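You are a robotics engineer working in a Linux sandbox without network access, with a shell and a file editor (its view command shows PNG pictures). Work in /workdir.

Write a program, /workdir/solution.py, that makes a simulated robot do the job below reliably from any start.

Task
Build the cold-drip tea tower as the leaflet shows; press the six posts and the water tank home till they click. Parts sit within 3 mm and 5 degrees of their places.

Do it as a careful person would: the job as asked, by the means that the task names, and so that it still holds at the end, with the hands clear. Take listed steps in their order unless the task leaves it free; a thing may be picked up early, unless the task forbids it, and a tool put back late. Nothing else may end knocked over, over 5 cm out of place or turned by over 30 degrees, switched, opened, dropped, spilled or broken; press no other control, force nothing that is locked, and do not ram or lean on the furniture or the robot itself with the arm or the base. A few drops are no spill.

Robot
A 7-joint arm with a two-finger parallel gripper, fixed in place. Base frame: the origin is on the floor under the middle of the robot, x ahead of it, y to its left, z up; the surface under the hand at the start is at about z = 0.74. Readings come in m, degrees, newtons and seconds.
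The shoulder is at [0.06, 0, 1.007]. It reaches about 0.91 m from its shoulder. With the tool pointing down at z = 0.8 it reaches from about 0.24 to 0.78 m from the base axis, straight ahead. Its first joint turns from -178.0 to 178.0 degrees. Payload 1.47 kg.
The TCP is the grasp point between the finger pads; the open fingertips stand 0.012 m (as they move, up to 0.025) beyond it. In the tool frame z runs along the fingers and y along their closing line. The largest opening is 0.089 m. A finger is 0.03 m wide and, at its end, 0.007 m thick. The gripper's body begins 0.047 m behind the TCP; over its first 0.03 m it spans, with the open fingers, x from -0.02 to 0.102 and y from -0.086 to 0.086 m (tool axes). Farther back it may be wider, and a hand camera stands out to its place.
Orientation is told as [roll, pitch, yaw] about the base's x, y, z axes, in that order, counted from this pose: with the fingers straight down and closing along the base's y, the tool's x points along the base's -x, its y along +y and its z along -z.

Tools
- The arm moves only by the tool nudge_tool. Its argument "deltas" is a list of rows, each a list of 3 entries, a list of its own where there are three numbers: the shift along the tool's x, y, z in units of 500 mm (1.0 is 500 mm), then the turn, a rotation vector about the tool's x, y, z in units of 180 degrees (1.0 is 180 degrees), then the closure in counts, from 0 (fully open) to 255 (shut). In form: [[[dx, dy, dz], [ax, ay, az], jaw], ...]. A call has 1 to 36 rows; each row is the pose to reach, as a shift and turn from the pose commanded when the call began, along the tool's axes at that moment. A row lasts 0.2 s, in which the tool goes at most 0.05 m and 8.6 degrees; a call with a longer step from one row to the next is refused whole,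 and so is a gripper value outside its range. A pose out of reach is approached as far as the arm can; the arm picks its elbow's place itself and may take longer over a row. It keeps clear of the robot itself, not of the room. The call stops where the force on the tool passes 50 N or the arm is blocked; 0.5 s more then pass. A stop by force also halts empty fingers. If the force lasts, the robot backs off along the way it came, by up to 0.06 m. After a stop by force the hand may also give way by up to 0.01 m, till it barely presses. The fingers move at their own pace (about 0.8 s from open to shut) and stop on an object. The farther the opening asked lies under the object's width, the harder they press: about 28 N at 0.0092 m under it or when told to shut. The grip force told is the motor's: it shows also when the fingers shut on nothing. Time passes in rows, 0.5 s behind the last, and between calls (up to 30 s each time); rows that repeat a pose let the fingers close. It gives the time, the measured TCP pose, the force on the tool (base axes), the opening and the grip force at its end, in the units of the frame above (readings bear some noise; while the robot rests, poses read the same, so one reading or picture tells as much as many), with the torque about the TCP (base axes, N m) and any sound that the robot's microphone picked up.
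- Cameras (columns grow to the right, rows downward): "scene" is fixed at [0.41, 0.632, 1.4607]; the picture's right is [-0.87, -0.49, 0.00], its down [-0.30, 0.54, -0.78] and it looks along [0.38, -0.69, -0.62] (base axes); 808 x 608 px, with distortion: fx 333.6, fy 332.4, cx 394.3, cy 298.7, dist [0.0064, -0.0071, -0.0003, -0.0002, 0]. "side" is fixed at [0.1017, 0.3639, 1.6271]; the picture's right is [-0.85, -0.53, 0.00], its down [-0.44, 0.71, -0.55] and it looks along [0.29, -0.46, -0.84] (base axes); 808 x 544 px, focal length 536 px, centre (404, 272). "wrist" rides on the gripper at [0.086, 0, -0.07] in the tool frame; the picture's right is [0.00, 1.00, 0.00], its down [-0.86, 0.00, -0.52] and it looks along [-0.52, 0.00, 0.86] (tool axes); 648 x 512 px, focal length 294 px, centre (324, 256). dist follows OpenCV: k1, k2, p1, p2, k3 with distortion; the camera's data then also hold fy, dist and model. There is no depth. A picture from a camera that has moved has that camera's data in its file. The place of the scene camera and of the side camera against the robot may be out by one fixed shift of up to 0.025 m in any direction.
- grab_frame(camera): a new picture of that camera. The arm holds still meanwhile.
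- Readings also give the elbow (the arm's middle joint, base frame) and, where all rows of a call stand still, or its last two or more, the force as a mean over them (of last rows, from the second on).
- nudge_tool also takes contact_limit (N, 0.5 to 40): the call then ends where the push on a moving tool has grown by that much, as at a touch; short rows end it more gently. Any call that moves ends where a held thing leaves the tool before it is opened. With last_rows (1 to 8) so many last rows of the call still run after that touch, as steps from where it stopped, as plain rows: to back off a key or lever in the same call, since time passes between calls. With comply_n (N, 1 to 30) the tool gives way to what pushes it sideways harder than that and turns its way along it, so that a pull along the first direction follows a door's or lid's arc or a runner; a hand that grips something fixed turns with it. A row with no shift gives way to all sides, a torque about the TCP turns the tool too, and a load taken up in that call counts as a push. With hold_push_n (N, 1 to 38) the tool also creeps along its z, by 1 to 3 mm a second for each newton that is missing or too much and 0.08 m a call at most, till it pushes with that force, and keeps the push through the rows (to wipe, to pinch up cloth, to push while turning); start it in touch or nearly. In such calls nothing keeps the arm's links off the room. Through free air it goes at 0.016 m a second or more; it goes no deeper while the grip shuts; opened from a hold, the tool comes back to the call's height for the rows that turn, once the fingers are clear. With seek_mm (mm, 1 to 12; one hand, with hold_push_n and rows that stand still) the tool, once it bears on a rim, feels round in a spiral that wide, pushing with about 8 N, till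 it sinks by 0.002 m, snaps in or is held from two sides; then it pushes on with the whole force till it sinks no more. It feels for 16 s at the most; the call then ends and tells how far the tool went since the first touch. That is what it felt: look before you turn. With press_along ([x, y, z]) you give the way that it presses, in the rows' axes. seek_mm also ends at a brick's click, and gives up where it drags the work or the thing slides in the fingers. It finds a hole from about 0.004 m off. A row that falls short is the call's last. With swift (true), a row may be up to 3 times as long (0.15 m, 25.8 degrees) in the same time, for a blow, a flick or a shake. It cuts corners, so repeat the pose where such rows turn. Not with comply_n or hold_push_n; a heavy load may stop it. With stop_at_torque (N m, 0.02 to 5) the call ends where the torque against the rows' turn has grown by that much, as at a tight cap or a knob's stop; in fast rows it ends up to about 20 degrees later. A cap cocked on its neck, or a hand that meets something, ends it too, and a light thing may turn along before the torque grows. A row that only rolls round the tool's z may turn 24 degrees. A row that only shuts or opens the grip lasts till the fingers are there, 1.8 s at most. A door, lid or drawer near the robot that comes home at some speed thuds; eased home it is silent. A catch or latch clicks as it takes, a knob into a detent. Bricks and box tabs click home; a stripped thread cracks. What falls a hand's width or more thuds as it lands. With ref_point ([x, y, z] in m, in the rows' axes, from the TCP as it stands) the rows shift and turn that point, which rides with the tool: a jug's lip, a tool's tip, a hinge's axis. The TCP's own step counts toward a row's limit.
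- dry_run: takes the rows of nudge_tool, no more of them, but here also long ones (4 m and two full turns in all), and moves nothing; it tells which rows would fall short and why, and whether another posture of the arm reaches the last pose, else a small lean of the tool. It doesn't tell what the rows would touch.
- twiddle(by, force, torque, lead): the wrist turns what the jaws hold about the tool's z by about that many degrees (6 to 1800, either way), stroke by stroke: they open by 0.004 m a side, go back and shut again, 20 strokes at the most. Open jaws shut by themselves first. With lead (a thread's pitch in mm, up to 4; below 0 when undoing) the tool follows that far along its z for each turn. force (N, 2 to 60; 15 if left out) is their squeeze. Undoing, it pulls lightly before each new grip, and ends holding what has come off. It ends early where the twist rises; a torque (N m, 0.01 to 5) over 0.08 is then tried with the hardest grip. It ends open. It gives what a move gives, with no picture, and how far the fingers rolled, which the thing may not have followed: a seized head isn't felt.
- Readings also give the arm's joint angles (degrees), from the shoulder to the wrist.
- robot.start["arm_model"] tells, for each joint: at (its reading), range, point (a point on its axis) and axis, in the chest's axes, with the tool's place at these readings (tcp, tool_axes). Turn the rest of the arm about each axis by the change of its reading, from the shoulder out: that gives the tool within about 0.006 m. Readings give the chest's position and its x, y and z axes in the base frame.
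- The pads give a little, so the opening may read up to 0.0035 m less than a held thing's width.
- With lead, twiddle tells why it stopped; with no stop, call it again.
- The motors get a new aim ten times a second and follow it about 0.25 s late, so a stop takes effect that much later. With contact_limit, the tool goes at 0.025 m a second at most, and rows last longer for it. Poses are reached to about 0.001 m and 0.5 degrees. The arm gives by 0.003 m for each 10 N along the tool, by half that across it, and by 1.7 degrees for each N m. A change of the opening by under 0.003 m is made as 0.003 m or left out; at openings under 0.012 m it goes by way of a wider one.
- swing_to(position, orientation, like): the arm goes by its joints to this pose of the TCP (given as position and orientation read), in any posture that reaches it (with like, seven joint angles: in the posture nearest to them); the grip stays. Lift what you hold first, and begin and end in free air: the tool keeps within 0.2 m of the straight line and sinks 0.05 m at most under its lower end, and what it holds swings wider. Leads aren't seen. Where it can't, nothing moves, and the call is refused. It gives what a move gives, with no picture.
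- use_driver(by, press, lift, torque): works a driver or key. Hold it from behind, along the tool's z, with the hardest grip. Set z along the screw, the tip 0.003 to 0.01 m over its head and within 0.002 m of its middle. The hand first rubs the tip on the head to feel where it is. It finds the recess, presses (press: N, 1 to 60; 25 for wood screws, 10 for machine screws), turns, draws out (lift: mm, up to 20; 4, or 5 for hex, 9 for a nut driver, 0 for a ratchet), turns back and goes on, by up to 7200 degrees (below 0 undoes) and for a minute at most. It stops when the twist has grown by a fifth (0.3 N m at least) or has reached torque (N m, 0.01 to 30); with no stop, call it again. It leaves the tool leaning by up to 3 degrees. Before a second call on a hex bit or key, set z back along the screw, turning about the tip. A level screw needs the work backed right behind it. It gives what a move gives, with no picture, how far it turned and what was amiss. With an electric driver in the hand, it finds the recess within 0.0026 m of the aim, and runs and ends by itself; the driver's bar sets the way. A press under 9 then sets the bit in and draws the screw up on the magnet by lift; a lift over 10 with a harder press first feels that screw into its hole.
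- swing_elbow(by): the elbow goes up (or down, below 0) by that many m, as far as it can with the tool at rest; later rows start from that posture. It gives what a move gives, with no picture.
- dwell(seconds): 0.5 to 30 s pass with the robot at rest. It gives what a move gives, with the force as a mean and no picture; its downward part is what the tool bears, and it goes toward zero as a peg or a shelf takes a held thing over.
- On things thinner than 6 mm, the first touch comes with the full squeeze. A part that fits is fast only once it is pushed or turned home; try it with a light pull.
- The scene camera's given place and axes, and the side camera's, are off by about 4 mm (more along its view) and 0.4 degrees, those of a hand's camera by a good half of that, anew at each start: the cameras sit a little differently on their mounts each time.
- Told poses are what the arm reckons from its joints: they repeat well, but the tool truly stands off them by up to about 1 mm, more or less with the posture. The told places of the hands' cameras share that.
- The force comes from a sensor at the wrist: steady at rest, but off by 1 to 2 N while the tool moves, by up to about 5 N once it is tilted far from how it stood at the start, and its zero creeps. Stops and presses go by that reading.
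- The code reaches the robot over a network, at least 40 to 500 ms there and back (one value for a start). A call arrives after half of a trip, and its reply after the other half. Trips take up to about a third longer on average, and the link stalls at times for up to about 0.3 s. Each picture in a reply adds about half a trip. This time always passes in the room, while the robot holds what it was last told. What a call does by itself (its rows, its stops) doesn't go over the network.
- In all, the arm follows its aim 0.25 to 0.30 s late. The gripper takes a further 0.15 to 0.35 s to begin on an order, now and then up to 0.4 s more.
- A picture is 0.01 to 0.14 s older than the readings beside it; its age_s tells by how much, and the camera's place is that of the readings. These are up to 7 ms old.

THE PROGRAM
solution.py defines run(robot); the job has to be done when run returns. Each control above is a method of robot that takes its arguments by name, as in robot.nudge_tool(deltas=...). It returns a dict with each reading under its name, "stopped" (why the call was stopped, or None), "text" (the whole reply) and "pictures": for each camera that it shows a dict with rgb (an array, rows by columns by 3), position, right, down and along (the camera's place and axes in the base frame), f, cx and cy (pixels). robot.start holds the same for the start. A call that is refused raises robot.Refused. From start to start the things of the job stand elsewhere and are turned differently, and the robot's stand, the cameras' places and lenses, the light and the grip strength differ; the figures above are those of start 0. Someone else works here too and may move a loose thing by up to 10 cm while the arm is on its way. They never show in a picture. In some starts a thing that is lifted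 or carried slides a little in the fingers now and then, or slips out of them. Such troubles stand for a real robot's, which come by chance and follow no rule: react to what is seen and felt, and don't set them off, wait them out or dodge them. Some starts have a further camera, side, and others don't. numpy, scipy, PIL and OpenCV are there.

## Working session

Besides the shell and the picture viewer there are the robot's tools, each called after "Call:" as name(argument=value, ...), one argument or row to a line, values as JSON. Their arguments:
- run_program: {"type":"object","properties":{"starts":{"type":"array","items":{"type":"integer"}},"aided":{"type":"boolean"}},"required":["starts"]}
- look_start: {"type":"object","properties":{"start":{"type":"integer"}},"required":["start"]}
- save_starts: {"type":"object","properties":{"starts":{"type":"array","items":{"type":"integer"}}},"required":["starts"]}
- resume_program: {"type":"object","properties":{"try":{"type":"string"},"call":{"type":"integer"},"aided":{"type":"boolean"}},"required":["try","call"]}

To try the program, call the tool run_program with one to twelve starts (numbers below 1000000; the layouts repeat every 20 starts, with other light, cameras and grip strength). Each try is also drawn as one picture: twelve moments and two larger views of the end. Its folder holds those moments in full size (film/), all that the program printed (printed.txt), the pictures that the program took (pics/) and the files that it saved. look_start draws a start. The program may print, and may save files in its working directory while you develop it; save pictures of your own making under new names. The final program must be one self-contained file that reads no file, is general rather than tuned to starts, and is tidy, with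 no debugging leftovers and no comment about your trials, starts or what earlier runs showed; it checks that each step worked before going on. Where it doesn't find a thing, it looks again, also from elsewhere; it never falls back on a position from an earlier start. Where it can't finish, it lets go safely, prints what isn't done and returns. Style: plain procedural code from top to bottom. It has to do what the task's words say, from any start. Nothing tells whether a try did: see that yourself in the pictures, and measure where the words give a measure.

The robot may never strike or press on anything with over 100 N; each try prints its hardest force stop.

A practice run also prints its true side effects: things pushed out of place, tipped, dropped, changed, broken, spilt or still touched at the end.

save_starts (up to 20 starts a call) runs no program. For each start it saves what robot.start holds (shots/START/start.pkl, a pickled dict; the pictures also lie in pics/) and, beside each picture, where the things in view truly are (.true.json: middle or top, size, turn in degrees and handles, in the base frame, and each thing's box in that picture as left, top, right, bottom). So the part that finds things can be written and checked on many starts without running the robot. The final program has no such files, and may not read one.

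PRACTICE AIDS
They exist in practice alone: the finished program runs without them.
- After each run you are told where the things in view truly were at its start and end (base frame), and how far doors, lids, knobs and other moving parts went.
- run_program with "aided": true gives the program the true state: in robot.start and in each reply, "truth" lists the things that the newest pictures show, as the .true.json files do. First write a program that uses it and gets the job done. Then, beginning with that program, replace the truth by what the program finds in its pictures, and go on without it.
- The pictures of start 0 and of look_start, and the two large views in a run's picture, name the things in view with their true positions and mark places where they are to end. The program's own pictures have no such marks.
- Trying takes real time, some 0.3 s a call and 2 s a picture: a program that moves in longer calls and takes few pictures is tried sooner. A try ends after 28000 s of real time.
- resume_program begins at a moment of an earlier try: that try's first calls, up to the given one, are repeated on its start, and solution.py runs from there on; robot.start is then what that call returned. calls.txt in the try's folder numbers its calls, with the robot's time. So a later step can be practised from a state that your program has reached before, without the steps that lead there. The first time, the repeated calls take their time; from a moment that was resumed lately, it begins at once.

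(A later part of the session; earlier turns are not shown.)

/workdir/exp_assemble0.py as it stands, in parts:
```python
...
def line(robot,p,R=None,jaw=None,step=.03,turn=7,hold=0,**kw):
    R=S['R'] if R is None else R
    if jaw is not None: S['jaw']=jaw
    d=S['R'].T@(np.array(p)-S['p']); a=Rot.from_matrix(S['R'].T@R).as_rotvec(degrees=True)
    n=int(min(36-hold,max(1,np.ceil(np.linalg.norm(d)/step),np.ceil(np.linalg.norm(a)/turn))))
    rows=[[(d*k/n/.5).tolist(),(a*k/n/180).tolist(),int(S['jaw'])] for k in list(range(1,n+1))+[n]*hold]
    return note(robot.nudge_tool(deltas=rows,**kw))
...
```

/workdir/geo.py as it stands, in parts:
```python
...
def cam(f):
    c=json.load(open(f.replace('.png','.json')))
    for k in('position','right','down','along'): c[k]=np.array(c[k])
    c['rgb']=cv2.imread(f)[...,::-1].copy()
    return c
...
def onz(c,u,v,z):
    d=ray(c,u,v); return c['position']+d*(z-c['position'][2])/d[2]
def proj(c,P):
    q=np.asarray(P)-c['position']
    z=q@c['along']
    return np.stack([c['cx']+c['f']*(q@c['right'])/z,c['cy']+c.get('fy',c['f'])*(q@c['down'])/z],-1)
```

```bash
cd /workdir; cat meas.py geo.py mont.py tab.py; cat exp_assemble0.py
```

```text
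import pickle,numpy as np,cv2,json
from scipy.spatial.transform import Rotation as Rot
from scipy.optimize import least_squares
def mkview(c):
    img=cv2.GaussianBlur(c['rgb'].astype(np.float32),(0,0),0.7)
    C=np.array([c['right'],c['down'],c['along']],float)
    u,_,vt=np.linalg.svd(C); C=u@vt
    return dict(img=img,rgb=c['rgb'],C=C,pos=np.array(c['position'],float),f=c['f'],cx=c['cx']-.5,cy=c['cy']-.5)
def pj(v,P,cal):
    q=((P-v['pos'])@v['C'].T-cal[:3])@Rot.from_rotvec(cal[3:]).as_matrix()
    return np.stack([v['cx']+v['f']*q[...,0]/q[...,2],v['cy']+v['f']*q[...,1]/q[...,2]],-1)
def edges(v,uv,n,reach):
    s=np.arange(-reach-1,reach+1.01,.5)
    xy=(uv[:,None]+n[:,None]*s[None,:,None]).astype(np.float32)
    I=cv2.remap(v['img'],xy[...,0],xy[...,1],cv2.INTER_CUBIC,borderMode=cv2.BORDER_REPLICATE)
    g=np.linalg.norm(I[:,2:]-I[:,:-2],axis=2); s=s[1:-1]
    k=np.argmax(g[:,1:-1],1)+1; i=np.arange(len(k))
    a,b,c=g[i,k-1],g[i,k],g[i,k+1]
    ok=(b>=a)&(b>=c)&(b>4)
    d=s[k]+.25*(a-c)/np.minimum(a-2*b+c,-1e-6)
    return np.where(ok,d,0),ok
def circ(c,n=48):
    a=np.arange(n)*2*np.pi/n
    return np.stack([c[0]+c[3]*np.cos(a),c[1]+c[3]*np.sin(a),c[2]+0*a],1)
def fit(views,circles,cal,freecal=True,reaches=(6,4,3,2,1.5,1.5),sel=None):
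    """circles: list of (viewidx list,[x,y,z,r])"""
    X=np.array([c[1] for c in circles],float); cal=cal.copy()
    for reach in reaches:
        obs=[]
        for j,(vi,_) in enumerate(circles):
            for i in vi:
                v=views[i]; uv=pj(v,circ(X[j]),cal); t=np.roll(uv,-1,0)-np.roll(uv,1,0)
                n=np.stack([t[:,1],-t[:,0]],1); n/=np.linalg.norm(n,axis=1)[:,None]
                d,ok=edges(v,uv,n,reach)
                if sel and sel[j]:
                    to=v['pos'][:2]-X[j][:2]; to/=np.linalg.norm(to); rad=(circ(X[j])[:,:2]-X[j][:2])/X[j][3]
                    ok&=(rad@to*sel[j]>-.1)
                obs.append((j,v,uv+n*d[:,None],n,ok))
        def res(p):
            c=p[:6] if freecal else cal; Y=p[6:].reshape(-1,4)
            return np.concatenate([((pj(v,circ(Y[j]),c)-e)*n).sum(1)[ok] for j,v,e,n,ok in obs]+[(p[:6]-cal)*[1,1,1,1,1,1]])
        r=least_squares(res,np.r_[cal,X.ravel()],loss='cauchy',f_scale=.4,x_scale=1e-3,max_nfev=15)
        X=r.x[6:].reshape(-1,4)
        if freecal: cal=r.x[:6]
    return X,cal,np.median(abs(r.fun))
def overlay(v,polys,cal,centre,half,S=600):
    uv=pj(v,np.array(centre),cal); h=half*v['f']/((np.array(centre)-v['pos'])@v['C'][2]); k=S/2/h
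    M=np.array([[-k,0,S/2+uv[0]*k],[0,-k,S/2+uv[1]*k]])
    im=cv2.warpAffine(v['rgb'][...,::-1],M,(S,S),flags=cv2.INTER_CUBIC)
    for P in polys:
        q=pj(v,P,cal)@M[:,:2].T+M[:,2]
        for p in q: cv2.circle(im,(int(p[0]*16),int(p[1]*16)),20,(255,0,255),-1,cv2.LINE_AA,4)
    return im
import json,numpy as np,cv2,pickle
def cam(f):
    c=json.load(open(f.replace('.png','.json')))
    for k in('position','right','down','along'): c[k]=np.array(c[k])
    c['rgb']=cv2.imread(f)[...,::-1].copy()
    return c
def ray(c,u,v):
    d=c['right']*(u-c['cx'])/c['f']+c['down']*(v-c['cy'])/c.get('fy',c['f'])+c['along']
    return d/np.linalg.norm(d)
def onz(c,u,v,z):
    d=ray(c,u,v); return c['position']+d*(z-c['position'][2])/d[2]
def proj(c,P):
    q=np.asarray(P)-c['position']
    z=q@c['along']
    return np.stack([c['cx']+c['f']*(q@c['right'])/z,c['cy']+c.get('fy',c['f'])*(q@c['down'])/z],-1)
import sys,cv2,numpy as np
out=sys.argv[1]; cols=int(sys.argv[2]); sc=float(sys.argv[3]); fs=sys.argv[4:]
ims=[cv2.imread(f) for f in fs]
ims=[cv2.resize(i,None,fx=sc,fy=sc,interpolation=cv2.INTER_AREA if sc<1 else cv2.INTER_CUBIC) for i in ims]
h=max(i.shape[0] for i in ims); w=max(i.shape[1] for i in ims)
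rows=(len(ims)+cols-1)//cols
M=np.zeros((rows*h,cols*w,3),np.uint8)
for k,i in enumerate(ims):
    M[k//cols*h:k//cols*h+i.shape[0],k%cols*w:k%cols*w+i.shape[1]]=i
    cv2.putText(M,fs[k][-32:],(k%cols*w+3,k//cols*h+14),0,0.45,(0,0,255),1)
cv2.imwrite(out,M)
import json,glob,numpy as np,collections
T={}
for i in range(20):
    th=[]
    for c in ('scene','side','wrist'):
        for t in json.load(open(f'shots/{i}/pics/000_{c}.true.json'))['things']:
            if not any(u['name']==t['name'] and u['centre']==t['centre'] for u in th): th.append(t)
    T[i]=th
names=[]
for th in T.values():
    for t in th:
        if t['name'] not in names: names.append(t['name'])
for n in names:
    print(n)
    for i,th in T.items():
        ts=[t for t in th if t['name']==n]
        if not ts: print('  ',i,'--');continue
        t=ts[0]; c=t['centre']
        if 'post' in n and i>3 : 
            print('  ',i,[ (t['centre'][:2]) for t in ts], t['yaw']); continue
        print('  ',i,c,'r %.2f az %.0f'%(np.hypot(c[0]-.06,c[1]),np.degrees(np.arctan2(c[1],c[0]-.06))),t['size'] if i<2 else '',t['yaw'],t['tilt'],t['foot_top_z'] if t['tilt'] or i<1 else '',{k:v for k,v in t.items() if k not in('name','centre','size','yaw','tilt','foot_top_z','box')} or '')
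import numpy as np, cv2, pickle, json
from scipy.spatial.transform import Rotation as Rot
R0=np.diag([-1.,1.,-1.])
def RofO(o): return Rot.from_euler('xyz',o,degrees=True).as_matrix()@R0
def OofR(R): return Rot.from_matrix(R@R0).as_euler('xyz',degrees=True).tolist()
def look_pose(campos,target,up=(0,0,1.),flip=True):
    a=np.array(target,float)-campos; a/=np.linalg.norm(a)
    r=np.cross(a,up); r/=np.linalg.norm(r)
    if flip: r=-r
    d=np.cross(a,r)
    C=np.array([[0,1,0],[-.8563,0,-.5165],[-.5165,0,.8563]])
    R=np.stack([r,d,a],1)@C
    return np.array(campos)-R@np.array([.086,0,-.07]),R
ARM={}
def arm_init(start):
    m=start['arm_model']
    ARM.update(at=np.array(m['at']),rng=np.array(m['range']),pt=np.array(m['point']),ax=np.array(m['axis']),tcp=np.array(m['tcp']),R=np.array(m['tool_axes']).T,chest=np.array(start['chest position']))
    ARM['ax']/=np.linalg.norm(ARM['ax'],axis=1)[:,None]
def fk(q):
    R=np.eye(3); t=ARM['chest'].copy(); P=[];A=[]
    Rs=Rot.from_rotvec(ARM['ax']*np.radians(q-ARM['at'])[:,None]).as_matrix()
    for i in range(7):
        P.append(R@ARM['pt'][i]+t); A.append(R@ARM['ax'][i])
        t=t+R@(ARM['pt'][i]-Rs[i]@ARM['pt'][i]); R=R@Rs[i]
    return R@ARM['tcp']+t,R@ARM['R'],np.array(P),np.array(A)
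def ik(p,R,q0=None):
    az=np.degrees(np.arctan2(p[1],p[0]-.06))
    best=None
    seeds=[q0] if q0 is not None else [np.array([az,10,0,100,0,70,j7]) for j7 in (-120,0,120)]
    for s in seeds:
        q=np.array(s,float)
        for it in range(60):
            t,Rq,P,A=fk(q)
            e=np.r_[p-t,0.3*Rot.from_matrix(R@Rq.T).as_rotvec()]
            J=np.r_[np.cross(A,t-P).T,0.3*A.T]
            W=np.array([1,1,.4,1,1,1,1.])
            Jw=J*W
            Ji=Jw.T@np.linalg.inv(Jw@Jw.T+1e-4*np.eye(6))
            dq=W*(Ji@e)
            dq*=min(1,0.4/np.abs(dq).max())
            q=np.clip(q+np.degrees(dq),ARM['rng'][:,0]+2,ARM['rng'][:,1]-2)
            if np.linalg.norm(e)<2e-4: break
        if np.linalg.norm(e)<1e-3:
            c=abs(q[2])+abs(q[4])*.5+abs(q[6])*.1
            if best is None or c<best[0]: best=(c,q)
    return None if best is None else best[1]
def swing(robot,p,R):
    q=ik(np.array(p),R)
    if q is None: print('no ik',p,OofR(R)); return None
    try: return robot.swing_to(position=list(map(float,p)),orientation=OofR(R),like=q.tolist())
    except robot.Refused as e: print('refused',e); return None
def down(yaw,tilt=0):
    return Rot.from_euler('z',yaw,degrees=True).as_matrix()@Rot.from_euler('y',tilt,degrees=True).as_matrix()@R0
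S={}
def note(r):
    S['p']=np.array(r['position']); S['R']=RofO(r['orientation']); S['r']=r; S['q']=np.array(r['joint angles']); return r
def counts(w): return float(np.clip((0.089-w)/0.089*255,0,255))
def tip(w):
    s=(w/2-0.009035)/0.055
    return 0.012+0.055*np.sqrt(1-s*s)-0.04204
def line(robot,p,R=None,jaw=None,step=.03,turn=7,hold=0,**kw):
    R=S['R'] if R is None else R
    if jaw is not None: S['jaw']=jaw
    d=S['R'].T@(np.array(p)-S['p']); a=Rot.from_matrix(S['R'].T@R).as_rotvec(degrees=True)
    n=int(min(36-hold,max(1,np.ceil(np.linalg.norm(d)/step),np.ceil(np.linalg.norm(a)/turn))))
    rows=[[(d*k/n/.5).tolist(),(a*k/n/180).tolist(),int(S['jaw'])] for k in list(range(1,n+1))+[n]*hold]
    return note(robot.nudge_tool(deltas=rows,**kw))
def grip(robot,jaw):
    S['jaw']=jaw
    return note(robot.nudge_tool(deltas=[[[0,0,0],[0,0,0],int(jaw)]]*2))
def brief(r): return ' '.join(f"{k}={r.get(k)}" for k in ('clock','position','orientation','force','moment','opening','finger_force','stopped'))+' | '+' / '.join(l for l in r['text'].split('\n') if l.split(':')[0] not in ('clock','position','orientation','force','moment','opening','finger_force','joint angles','elbow','chest position','chest axes'))
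def go(robot,p,R):
    r=swing(robot,p,R)
    if r is not None: note(r)
    return r
def move(robot,p,R=None,jaw=None,step=.03,turn=7,hold=0,**kw):
    R=S['cR'] if R is None else R
    if jaw is not None: S['jaw']=jaw
    d=S['cR'].T@(np.array(p)-S['cp']); a=Rot.from_matrix(S['cR'].T@R).as_rotvec(degrees=True)
    n=int(min(36-hold,max(1,np.ceil(np.linalg.norm(d)/step),np.ceil(np.linalg.norm(a)/turn))))
    rows=[[(d*k/n/.5).tolist(),(a*k/n/180).tolist(),int(S['jaw'])] for k in list(range(1,n+1))+[n]*hold]
    r=note(robot.nudge_tool(deltas=rows,**kw))
    if r['stopped'] or 'hold_push_n' in kw or np.linalg.norm(S['p']-p)>.002: S['cp'],S['cR']=S['p'].copy(),S['R'].copy()
    else: S['cp'],S['cR']=np.array(p,float),R
    return r
def goto(robot,p,R):
    r=go(robot,p,R); S['cp'],S['cR']=np.array(p,float),R
    return r
def settle(robot,p,R,n=4):
    for k in range(n):
        e=np.array(p)-S['p']
        if np.linalg.norm(e[:2])<.0004: break
        move(robot,S['cp']+.7*e*[1,1,0],hold=1)
def short(r,t=None):
    s='t=%.0f p=%s o=%s F=%s w=%.1f'%(r['clock'],(np.array(r['position'])*1000).round(1).tolist(),r['orientation'],r['force'],r['opening']*1000)
    return s+' stop=%s '%r['stopped']+' / '.join(l for l in r['text'].split('\n') if l.split(':')[0] not in ('clock','position','orientation','force','moment','opening','finger_force','joint angles','elbow','chest position','chest axes','mean force') and not l.startswith('joints allow'))+str([k for k in r if k not in ['stopped', 'text', 'clock', 'position', 'orientation', 'force', 'mean force', 'moment', 'opening', 'finger_force', 'joint angles', 'elbow', 'chest position', 'chest axes', 'pictures','truth'] and not k.startswith('joints')] or '')
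def run(robot):
    arm_init(robot.start); note(robot.start); S['jaw']=0; S['cp']=S['p'].copy(); S['cR']=S['R'].copy()
    T0=.7397
    OUT=[]
    def snap(tag):
        r=robot.grab_frame(camera='wrist'); OUT.append((tag,r['pictures']['wrist'],S['p'].copy(),S['R'].copy(),S['r']['opening']))
        pickle.dump(OUT,open('views.pkl','wb'))
    def azi(c): return np.degrees(np.arctan2(c[1],c[0]-.06))
    def job(n,c,z0,grip_z,w,dst,zdst,depth,yaw0=None,yaw1=None,press=0,high=1.05):
        c=np.array(c)/1000; dst=np.array(dst)/1000
        R=down(azi(c)+180 if yaw0 is None else yaw0); R1=down(azi(dst)+180 if yaw1 is None else yaw1)
        off=grip_z+tip(w)
        print('=====',n)
        S['jaw']=counts(w+.02)
        goto(robot,[*c,high],R); move(robot,[*c,T0+z0+off+.04]); settle(robot,[*c,0],R)
        move(robot,[*c,T0+z0+off],step=.008,contact_limit=8); settle(robot,[*c,0],R)
        r=grip(robot,255); print('grip',short(r)); off=S['p'][2]-T0-z0
        move(robot,S['cp']+[0,0,.025],step=.008); move(robot,[*c,high]); snap(n+' hand')
        goto(robot,[*dst,max(high,T0+zdst+off+depth+.02)],R1)
        z=T0+zdst+off
        move(robot,[*dst,z+depth+.004]); settle(robot,[*dst,0],R1); print('above',short(S['r'])); snap(n+' above')
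        r=move(robot,[*dst,z-.004],step=.002,contact_limit=6); print('down dz=%.1f'%((S['p'][2]-z)*1000),short(r))
        if press:
            for F in (10,18,26,34):
                r=move(robot,S['cp'],hold=6,hold_push_n=F); print('push',F,'dz=%.1f'%((S['p'][2]-z)*1000),short(r))
                if 'click' in r['text']: break
            r=move(robot,S['cp'],hold=4,hold_push_n=3); print('relax dz=%.1f'%((S['p'][2]-z)*1000),short(r))
        snap(n+' in')
        r=grip(robot,counts(w+.014)); print('open',short(r))
        move(robot,S['cp']+[0,0,.05],step=.01); snap(n+' done'); move(robot,[*dst,max(high,S['p'][2])])
    F=np.array([421.4,-123.83]); a0=np.degrees(np.arctan2(-96.68+123.83,483.75-421.4))
    def at(R,a): return F+R*np.array([np.cos(np.radians(a)),np.sin(np.radians(a))])
    job('carafe',(270.78,-59.94),0,.060,.041,F,.016,.007,high=1.0)
    d=np.array([-7.24,51.5])
    for k in range(3):
        job('thick',np.array([339.67,145.39])+d*(k-1),.007,.080,.021,at(68,a0+120*k),.012,.011,yaw0=188,press=1)
    ya=np.degrees(np.arctan2(118.99-135.35,611.7-545.74))+120
    u=np.array([np.cos(np.radians(ya)),np.sin(np.radians(ya))])
    job('large',np.array([545.74,135.35])+48*u,0,.003,.027,at(48,a0+120),.121,.014,yaw0=ya,yaw1=a0+120,high=1.0)
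    job('amber',(599.48,-298.73),0,.045,.052,F,.136-.022,.023)
    job('infuser',(354.34,-485.5),0,.037,.054,F,.184-.035,.036,high=1.08)
    job('dish',(442.13,-498.46),0,.009,.054,F,.196-.0075,.008)
    for k in range(3):
        job('thin',np.array([284.34,137.66])+d*(k-1),.007,.070,.015,at(46,a0+120*k),.136-.010,.011,yaw0=188,yaw1=a0+120*k+(180 if k==0 else 0),press=1,high=1.12)
    ya=np.degrees(np.arctan2(-313.29+302.95,450.05-405.18))+120
    u=np.array([np.cos(np.radians(ya)),np.sin(np.radians(ya))])
    job('small',np.array([405.18,-302.95])+40*u,0,.003,.027,at(40,a0+120),.219,.014,yaw0=ya,yaw1=a0+120,high=1.08)
    job('nozzle',(228.38,-519.1),0,.027,.030,F,.234-.021,.022,yaw0=226,high=1.1)
    print('===== tank')
    ax=np.array([np.cos(np.radians(63.95)),np.sin(np.radians(63.95)),0]); b=np.array([.25139,-.40384,.7689])
    th=np.radians(45); Z=np.array([0,0,1.])
    zt=-ax*np.sin(th)-Z*np.cos(th); xt=-ax*np.cos(th)+Z*np.sin(th); R=np.stack([xt,np.cross(zt,xt),zt],1)
    p=b+ax*.047-zt*.004
    S['jaw']=0
    goto(robot,p+[0,0,.25],R); move(robot,p-zt*.05+[0,0,.02]); snap('tank pre'); move(robot,p-zt*.04); move(robot,p,step=.008,contact_limit=8); print(short(S['r']))
    r=grip(robot,255); print(short(r)); bt=S['R'].T@(b-S['p']); at_=S['R'].T@ax
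    move(robot,S['cp']+[0,0,.025],step=.008); move(robot,S['cp']+[0,0,.25]); snap('tank hand')
    R1=down(azi(F/1000)+180,-45)
    print('axis',R1@at_)
    tgt=np.r_[F/1000,T0+.255-.0125]
    goto(robot,[.3,-.35,1.12],down(120,-45))
    for yaw in (90,):
        R1=down(azi(F/1000)+yaw,-45); p=tgt-R1@bt
        goto(robot,p+[0,0,.05],R1); print(short(S['r']),S['q']); move(robot,p+[0,0,.017]); settle(robot,p,R1); snap('tank above')
        r=move(robot,p-[0,0,.004],step=.002,contact_limit=6); print('down dz=%.1f'%((S['p'][2]-p[2])*1000),short(r))
        for Fz in (10,18,26,34):
            r=move(robot,S['cp'],hold=6,hold_push_n=Fz,press_along=(S['cR'].T@-Z).tolist()); print('push',Fz,'dz=%.1f'%((S['p'][2]-p[2])*1000),short(r))
            if 'click' in r['text']: break
        snap('tank in')
        r=grip(robot,0); move(robot,S['cp']-R1[:,2]*.06,step=.01); snap('tank done'); move(robot,S['cp']+[0,0,.04])
    goto(robot,[.3,-.3,1.15],down(140))
    job('lid',(271.43,-224.88),0,.015,.017,F,.255-.0125+.07-.0075,.008,high=1.14)
    for y in (180,90,270):
        goto(robot,[*(F/1000),1.15],down(azi(F/1000)+y)); snap('end')
    goto(robot,[.3,-.4,1.15],down(120))
    robot.grab_frame(camera='side')
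```

```bash
cd /workdir; cat > /tmp/a.py <<'E'
import pickle,cv2,numpy as np
V=pickle.load(open('runs/008_start0/views.pkl','rb'))
for i,v in enumerate(V):
    print(i,v[0],v[2].round(3),v[4],v[1]['rgb'].shape)
    cv2.imwrite(f'v/r8_{i}.png',v[1]['rgb'][...,::-1])
E
python /tmp/a.py; python mont.py v/m.png 2 1.2 v/r8_9.png v/r8_10.png v/r8_11.png v/r8_13.png; python mont.py v/m2.png 3 0.7 v/r8_[0-8].png
```

```text
0 g [0.152 0.282 1.259] 0.0889 (544, 808, 3)
1 g [0.152 0.282 1.26 ] 0.0507 (544, 808, 3)
2 g [0.152 0.282 1.26 ] 0.0 (544, 808, 3)
3 g [0.153 0.282 1.26 ] 0.0885 (544, 808, 3)
4 g [0.153 0.282 1.26 ] 0.0503 (544, 808, 3)
5 g [0.153 0.282 1.26 ] 0.0 (544, 808, 3)
6 g [0.153 0.282 1.26 ] 0.0889 (544, 808, 3)
7 g [0.153 0.282 1.26 ] 0.0507 (544, 808, 3)
8 g [0.153 0.282 1.26 ] 0.0 (544, 808, 3)
9 leaf [ 0.76  -0.311  0.93 ] 0.0889 (512, 648, 3)
10 leaf [ 0.761 -0.25   0.927] 0.0889 (512, 648, 3)
11 leaf [ 0.706 -0.17   0.865] 0.0889 (512, 648, 3)
12 leaf [ 0.706 -0.17   0.865] 0.0889 (512, 648, 3)
13 leaf [ 0.706 -0.28   0.864] 0.0889 (512, 648, 3)
```

View /workdir/v/m.png

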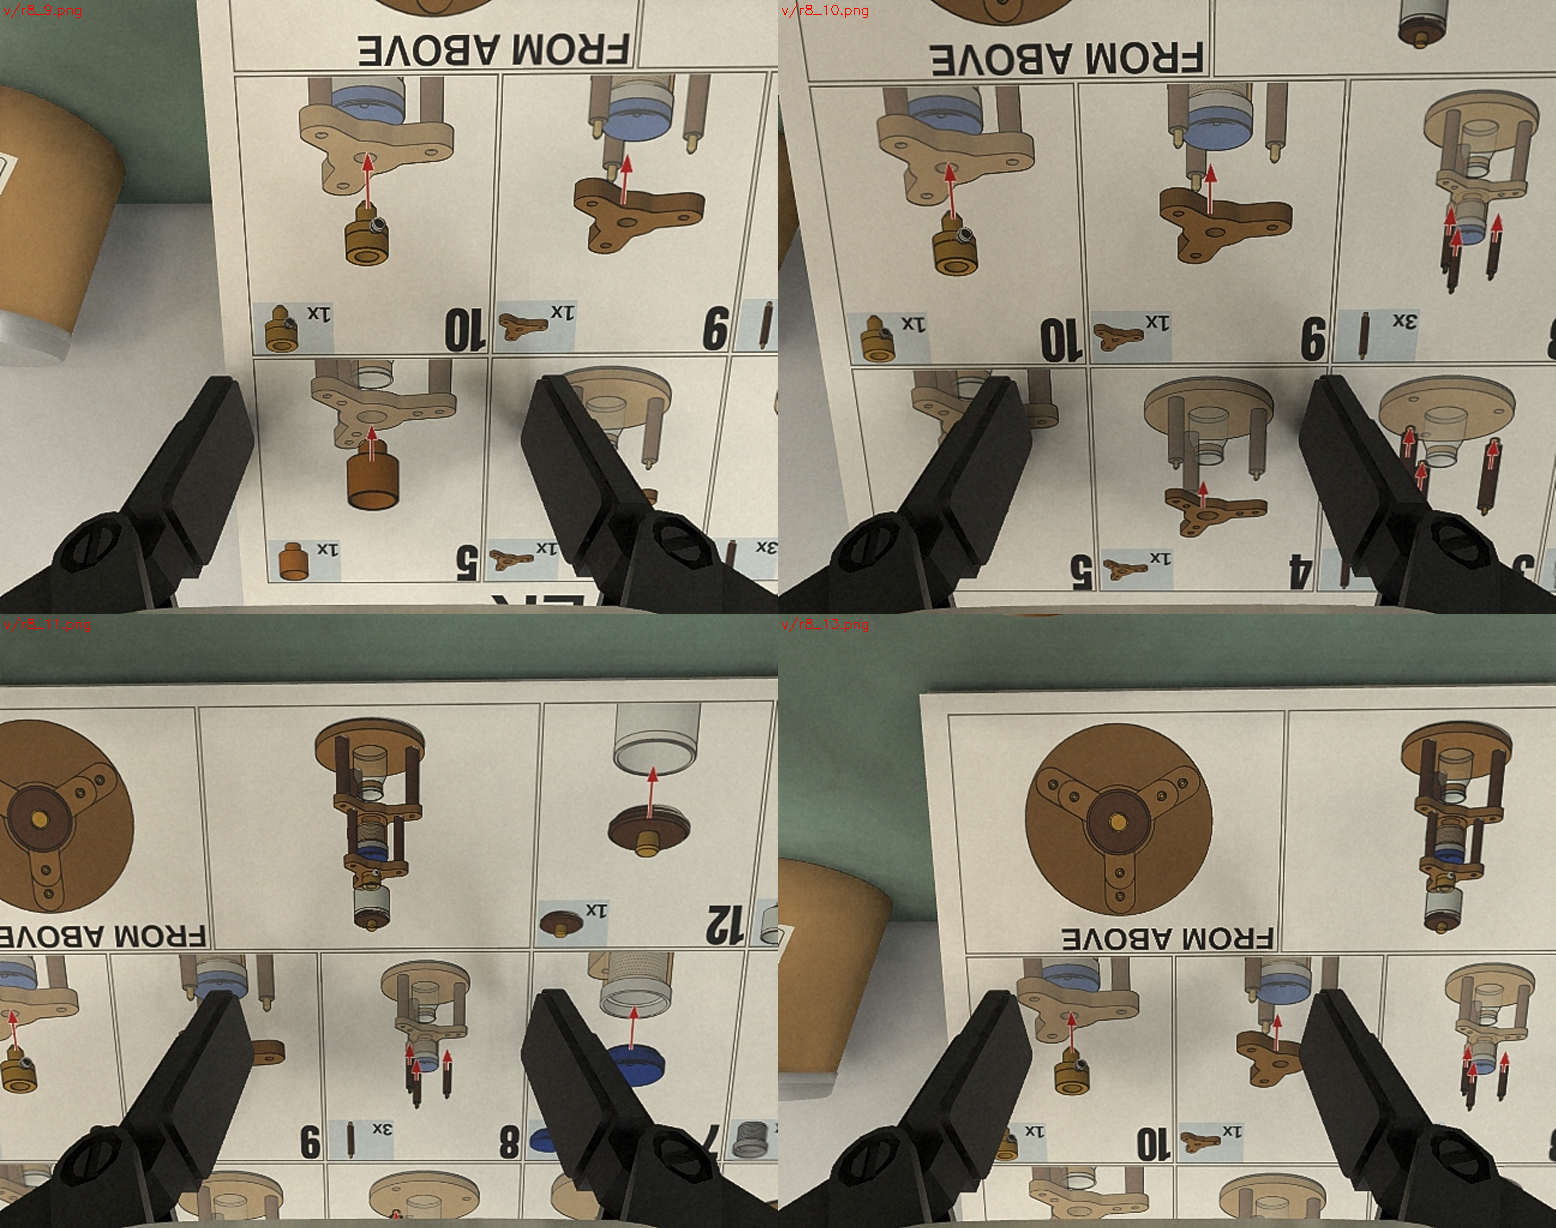

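View /workdir/v/m2.png

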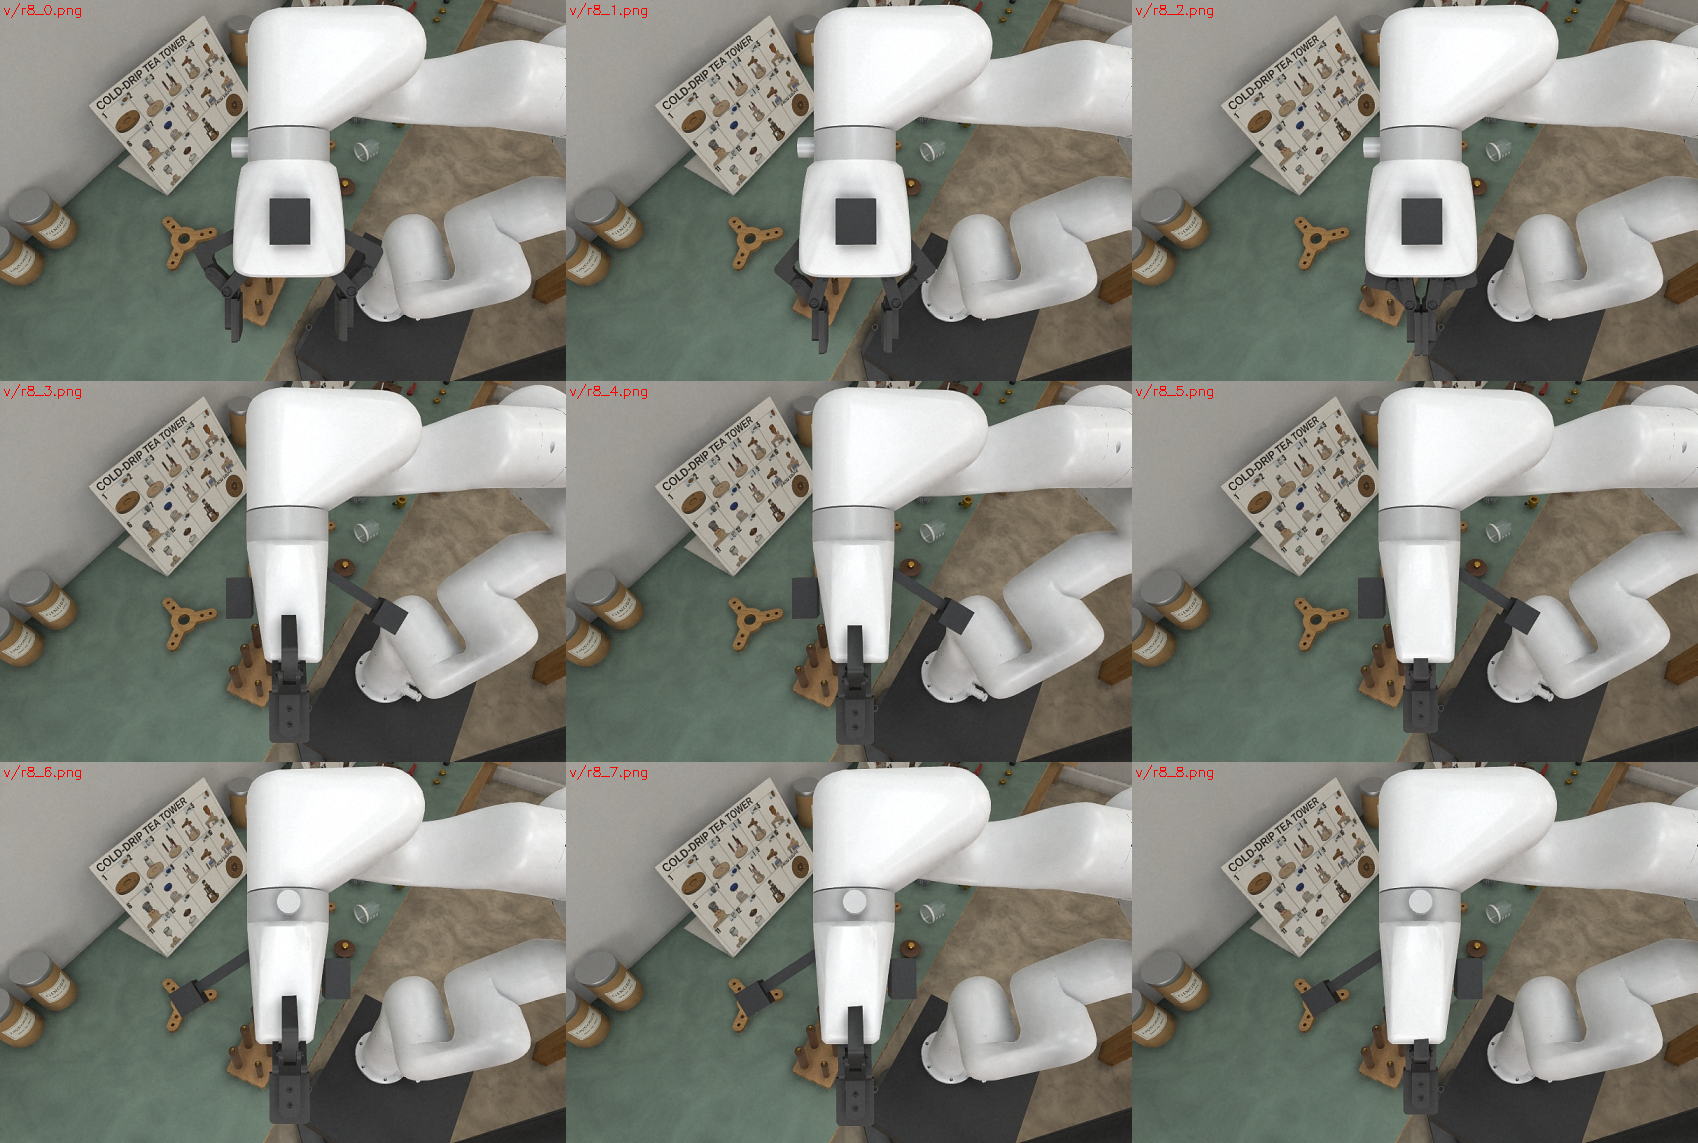

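```bash
cd /workdir; cat > /tmp/a.py <<'E'
import pickle,cv2,numpy as np
V=pickle.load(open('runs/008_start0/views.pkl','rb'))
def rect(i,axis,S=2.2):
    _,c,p,R,w,q=V[i]
    a=np.arange(-130,130,1/S); z=np.arange(-360,40,1/S)
    A,Z=np.meshgrid(a,z)
    P=np.zeros(A.shape+(3,)); P[...,axis]=A/1000; P[...,2]=Z/1000
    W=P@R.T+p-np.array(c['position'])
    d=W@np.array(c['along']); u=c['cx']+c['f']*(W@np.array(c['right']))/d; v=c['cy']+c['f']*(W@np.array(c['down']))/d
    im=cv2.remap(c['rgb'][...,::-1].copy(),u.astype('f4'),v.astype('f4'),cv2.INTER_CUBIC)
    im=(255*(im/255.)**.6).astype('u1')
    for t in range(-120,130,20):
        x=int((t+130)*S); cv2.line(im,(x,0),(x,im.shape[0]),(0,0,255) if t==0 else (255,128,0),1); cv2.putText(im,str(t),(x-10,12),0,.35,(0,0,255))
    for t in range(-340,40,20):
        y=int((t+360)*S); cv2.line(im,(0,y),(im.shape[1],y),(0,0,255) if t==0 else (255,128,0),1); cv2.putText(im,str(t),(0,y),0,.35,(0,0,255))
    print(R.T@(np.array(c['position'])-p))
    return im
cv2.imwrite('v/m.png',np.hstack([rect(0,1),rect(2,1),rect(3,0)]))
print(V[0][5],V[3][5])
E
python /tmp/a.py; python -c "
import pickle;s=pickle.load(open('/workdir/shots/0/start.pkl','rb'));print(s['arm_model']); print({k:v for k,v in s['pictures']['wrist'].items() if k!='rgb'}); print(s.keys())"
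```

```text
[-0.35998465 -0.00143389 -0.1220104 ]
[-0.35990116 -0.0014336  -0.12195535]
[ 1.15113432e-04  3.59619046e-01 -1.20935762e-01]
[ 33.2 -45.4  -3.7 125.1  54.6  96.9  97.5] [  52.9  -47.4  -12.4  126.2   46.    86.9 -165.4]
{'at': [-62.99, -5.74, 0.29, 116.03, 0.04, 69.67, 117.22], 'range': [[-175.0, 175.0], [-116.0, 118.0], [-175.0, 175.0], [-3.0, 181.0], [-175.0, 175.0], [-95.0, 178.0], [-175.0, 175.0]], 'point': [[0.06, 0.0, 0.0], [0.06, 0.0, 0.0], [0.0467, 0.0261, 0.2915], [0.0707, -0.0203, 0.2968], [0.2303, -0.3297, 0.2507], [0.2303, -0.3297, 0.2507], [0.2652, -0.3973, 0.1537]], 'axis': [[0.0, 0.0, 1.0], [0.8909, 0.4541, 0.0], [-0.0454, 0.089, 0.995], [0.8886, 0.4586, -0.0005], [0.43, -0.8336, -0.3468], [0.8888, 0.4584, 0.0002], [0.0005, -0.0005, -1.0]], 'slides': [False, False, False, False, False, False, False], 'tcp': [0.2652, -0.3974, 0.0039], 'tool_axes': [[-1.0, -0.001, -0.0005], [-0.001, 1.0, -0.0005], [0.0005, -0.0005, -1.0]]}
{'position': array([ 0.1795, -0.398 ,  1.0816]), 'right': array([-4.e-04,  1.e+00, -1.e-03]), 'down': array([8.56e-01, 8.00e-04, 5.17e-01]), 'along': array([ 5.17e-01, -7.00e-04, -8.56e-01]), 'f': 294.3, 'cx': 324.0, 'cy': 256.0, 'age_s': 0.038}
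dict_keys(['stopped', 'text', 'clock', 'position', 'orientation', 'force', 'moment', 'opening', 'finger_force', 'joint angles', 'elbow', 'chest position', 'chest axes', 'pictures', 'arm_model'])
```

View /workdir/v/m.png

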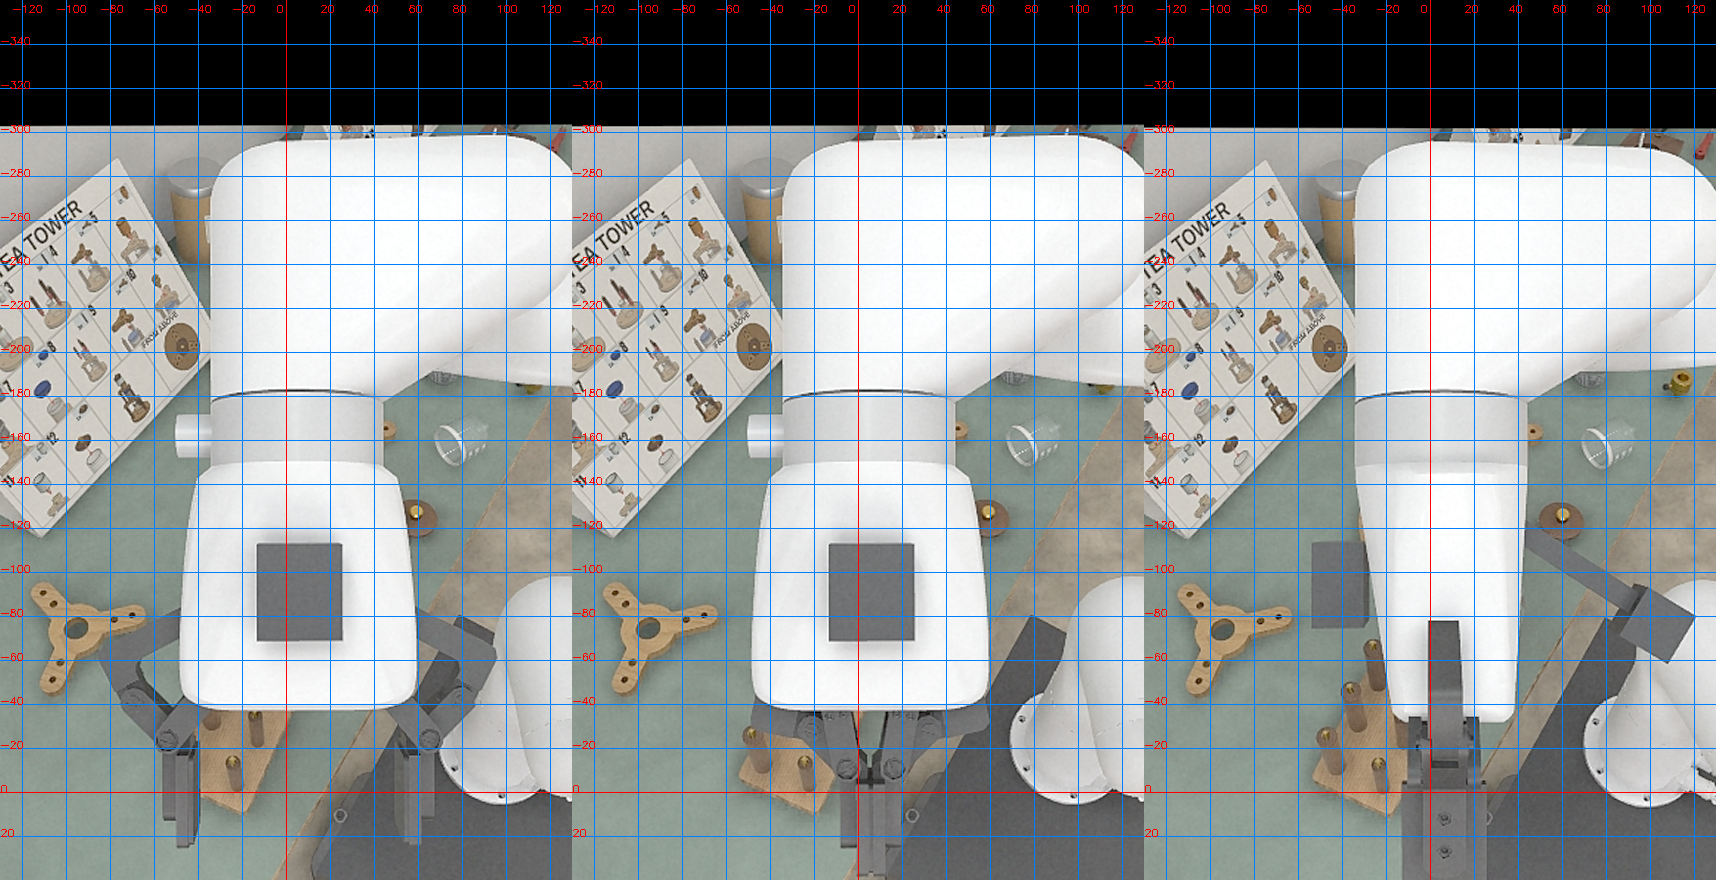

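```bash
cd /workdir; python tab.py > v/tab.txt; grep -v '^   ' v/tab.txt | tr '\n' ';'; echo; awk '/leaflet|instruction/{f=1;print;next} /^[a-z]/{f=0} f' v/tab.txt | cut -c1-150 | head -24; python mont.py v/m.png 4 0.6 shots/{1,4,5,9,10,13,14,17}/pics/000_scene.png
```

```text
tower foot;small carafe;large oak shelf;amber brewing glass;steel infuser;drip dish;small oak shelf;drip nozzle;tank lid;thick post;thin post;water tank;
```

View /workdir/v/m.png

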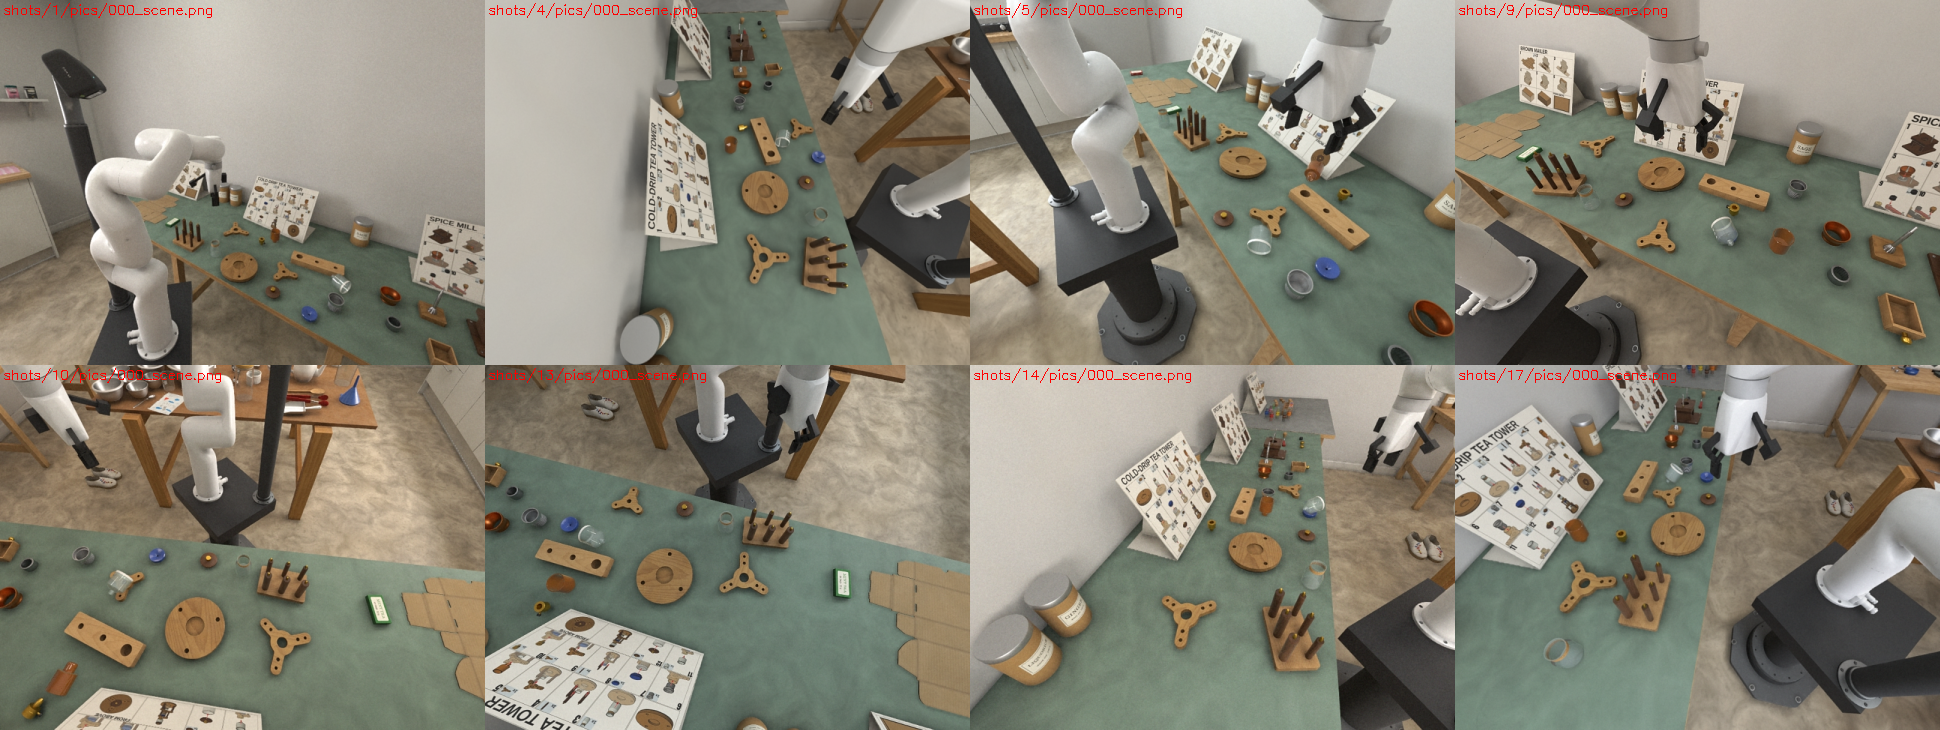

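```bash
cd /workdir; cat > /tmp/a.py <<'E'
from geo import *
ims=[]
for s,cn in((10,'scene'),(5,'scene'),(1,'scene'),(17,'scene')):
    c=cam(f'shots/{s}/pics/000_{cn}.png')
    im=c['rgb'][...,::-1].copy()
    for x,y,col in((-.1,.12,(0,0,255)),(.06,0,(255,0,0))):
        for z in np.arange(.74,1.7,.1):
            u=proj(c,np.array([x,y,z])); cv2.circle(im,(int(u[0]),int(u[1])),3,col,-1)
    ims.append(cv2.resize(im,(808,608)))
    if s==10: print(onz(c,267/.6,(502-365)/.6,.74),onz(c,207/.6,(495-365)/.6,.74))
    if s==5: print(onz(c,(1064-970)/.6,201/.6,.74),onz(c,(1127-970)/.6,222/.6,.74))
    if s==17: print(onz(c,(1848-1455)/.6,(685-365)/.6,.74),onz(c,(1843-1455)/.6,(585-365)/.6,.74))
cv2.imwrite('v/m.png',np.vstack([np.hstack(ims[:2]),np.hstack(ims[2:])]))
E
PYTHONPATH=. python /tmp/a.py; python -c "
import pickle,numpy as np
for i in range(20):
    s=pickle.load(open(f'/workdir/shots/{i}/start.pkl','rb'));print(i,s['position'],s['orientation'],s['joint angles'],s['chest position'],s['pictures']['wrist']['f'],s['arm_model']['point'][0])"
```

```text
0 [0.2652, -0.3973, 1.0109] [0.0, 0.0, 0.1] [-63.0, -5.7, 0.3, 116.0, 0.0, 69.7, 117.2] [0.0, 0.0, 1.0071] 294.3 [0.06, 0.0, 0.0]
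1 [0.2871, 0.3598, 1.0576] [0.0, 0.0, 0.0] [57.3, -10.4, 0.4, 113.2, 0.1, 77.3, -122.3] [-0.0, -0.0001, 1.0071] 294.3 [0.06, 0.0, 0.0]
2 [0.3958, 0.3118, 1.097] [0.0, 0.0, 0.0] [42.2, -3.7, 0.6, 99.8, 0.0, 83.9, -137.1] [0.0002, 0.0001, 1.0071] 294.3 [0.06, 0.0, 0.0]
3 [0.3744, 0.1156, 1.086] [0.0, 0.0, 0.0] [69.4, -36.1, -34.6, 122.7, -19.6, 88.4, -139.1] [-0.0001, -0.0002, 1.0069] 294.3 [0.06, 0.0, 0.0]
4 [0.4463, 0.1229, 1.0315] [0.0, 0.0, -0.1] [92.7, -34.6, -59.2, 119.4, -29.5, 81.2, -136.4] [-0.0, 0.0001, 1.007] 294.3 [0.06, 0.0, 0.0]
5 [0.4056, -0.254, 1.0633] [0.0, 0.0, 0.2] [-38.8, -9.8, 2.3, 111.7, 0.4, 78.2, 143.2] [0.0001, -0.0002, 1.007] 294.3 [0.06, 0.0, 0.0]
6 [0.4042, 0.2102, 1.0501] [0.1, -0.1, 0.1] [56.2, -16.1, -21.6, 118.7, -6.0, 76.4, -143.3] [-0.0, 0.0001, 1.0071] 294.3 [0.06, 0.0, 0.0]
7 [0.4422, -0.0355, 1.06] [0.0, 0.0, 0.1] [76.3, -46.5, -55.8, 117.6, -36.9, 92.5, -150.9] [0.0001, -0.0001, 1.0069] 294.3 [0.06, 0.0, 0.0]
8 [0.4414, 0.1392, 1.0048] [0.0, 0.0, 0.0] [94.7, -34.0, -61.1, 123.1, -30.2, 76.8, -134.1] [-0.0, -0.0001, 1.0072] 294.3 [0.06, 0.0, 0.0]
9 [0.3969, -0.314, 1.049] [0.0, 0.0, 0.1] [-33.2, -3.8, -9.4, 107.6, -0.7, 76.1, 137.5] [-0.0, -0.0002, 1.0069] 294.3 [0.06, 0.0, 0.0]
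10 [0.3915, -0.0055, 1.0806] [0.1, 0.0, 0.1] [54.1, -39.7, -37.8, 123.8, -23.0, 89.5, -156.6] [-0.0, -0.0, 1.007] 294.3 [0.06, 0.0, 0.0]
11 [0.3372, -0.3141, 1.0106] [0.0, 0.0, 0.0] [-47.6, -11.1, -0.9, 121.6, -0.2, 69.6, 131.6] [-0.0, 0.0001, 1.0073] 294.3 [0.06, 0.0, 0.0]
12 [0.3836, 0.0656, 1.0587] [0.0, 0.1, 0.0] [66.6, -40.9, -38.9, 127.7, -24.3, 86.7, -143.3] [0.0, 0.0001, 1.007] 294.3 [0.06, 0.0, 0.0]
13 [0.0481, 0.3529, 1.0228] [-0.2, 0.0, -0.1] [92.0, -24.3, -0.1, 131.2, 0.0, 73.2, -88.0] [-0.0, 0.0002, 1.0069] 294.3 [0.06, 0.0, 0.0]
14 [0.4459, -0.1246, 0.9849] [0.0, 0.0, 0.0] [-104.5, -49.4, 66.1, 124.1, 44.3, 83.8, 125.1] [-0.0, 0.0, 1.007] 294.3 [0.06, 0.0, 0.0]
15 [0.0512, 0.4314, 1.0925] [0.0, 0.0, 0.0] [90.3, -9.0, 0.8, 106.1, 0.2, 82.9, -89.0] [-0.0, 0.0, 1.007] 294.3 [0.06, 0.0, 0.0]
16 [0.4608, 0.0429, 0.9975] [0.0, 0.0, 0.0] [89.4, -45.2, -64.1, 123.4, -40.0, 82.6, -139.8] [-0.0001, 0.0, 1.0071] 294.3 [0.06, 0.0, 0.0]
17 [0.4003, 0.1561, 0.9871] [0.0, 0.0, -0.1] [70.9, -25.9, -40.3, 132.3, -17.6, 69.0, -139.9] [-0.0, -0.0001, 1.007] 294.3 [0.06, 0.0, 0.0]
18 [0.4879, 0.012, 0.9943] [0.0, 0.0, 0.0] [86.9, -37.6, -69.4, 119.8, -35.7, 78.1, -149.2] [0.0001, -0.0002, 1.0072] 294.3 [0.06, 0.0, 0.0]
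19 [0.0566, 0.3944, 1.0672] [0.1, 0.0, 0.0] [88.8, -16.5, 1.5, 117.5, 0.4, 79.0, -89.9] [-0.0001, -0.0, 1.007] 294.3 [0.06, 0.0, 0.0]Traceback (most recent call last):
  File "/tmp/a.py", line 1, in <module>
    from geo import *
  File "/workdir/geo.py", line 1, in <module>
    import json,numpy as np,cv2,pickle
ModuleNotFoundError: No module named 'cv2'
```

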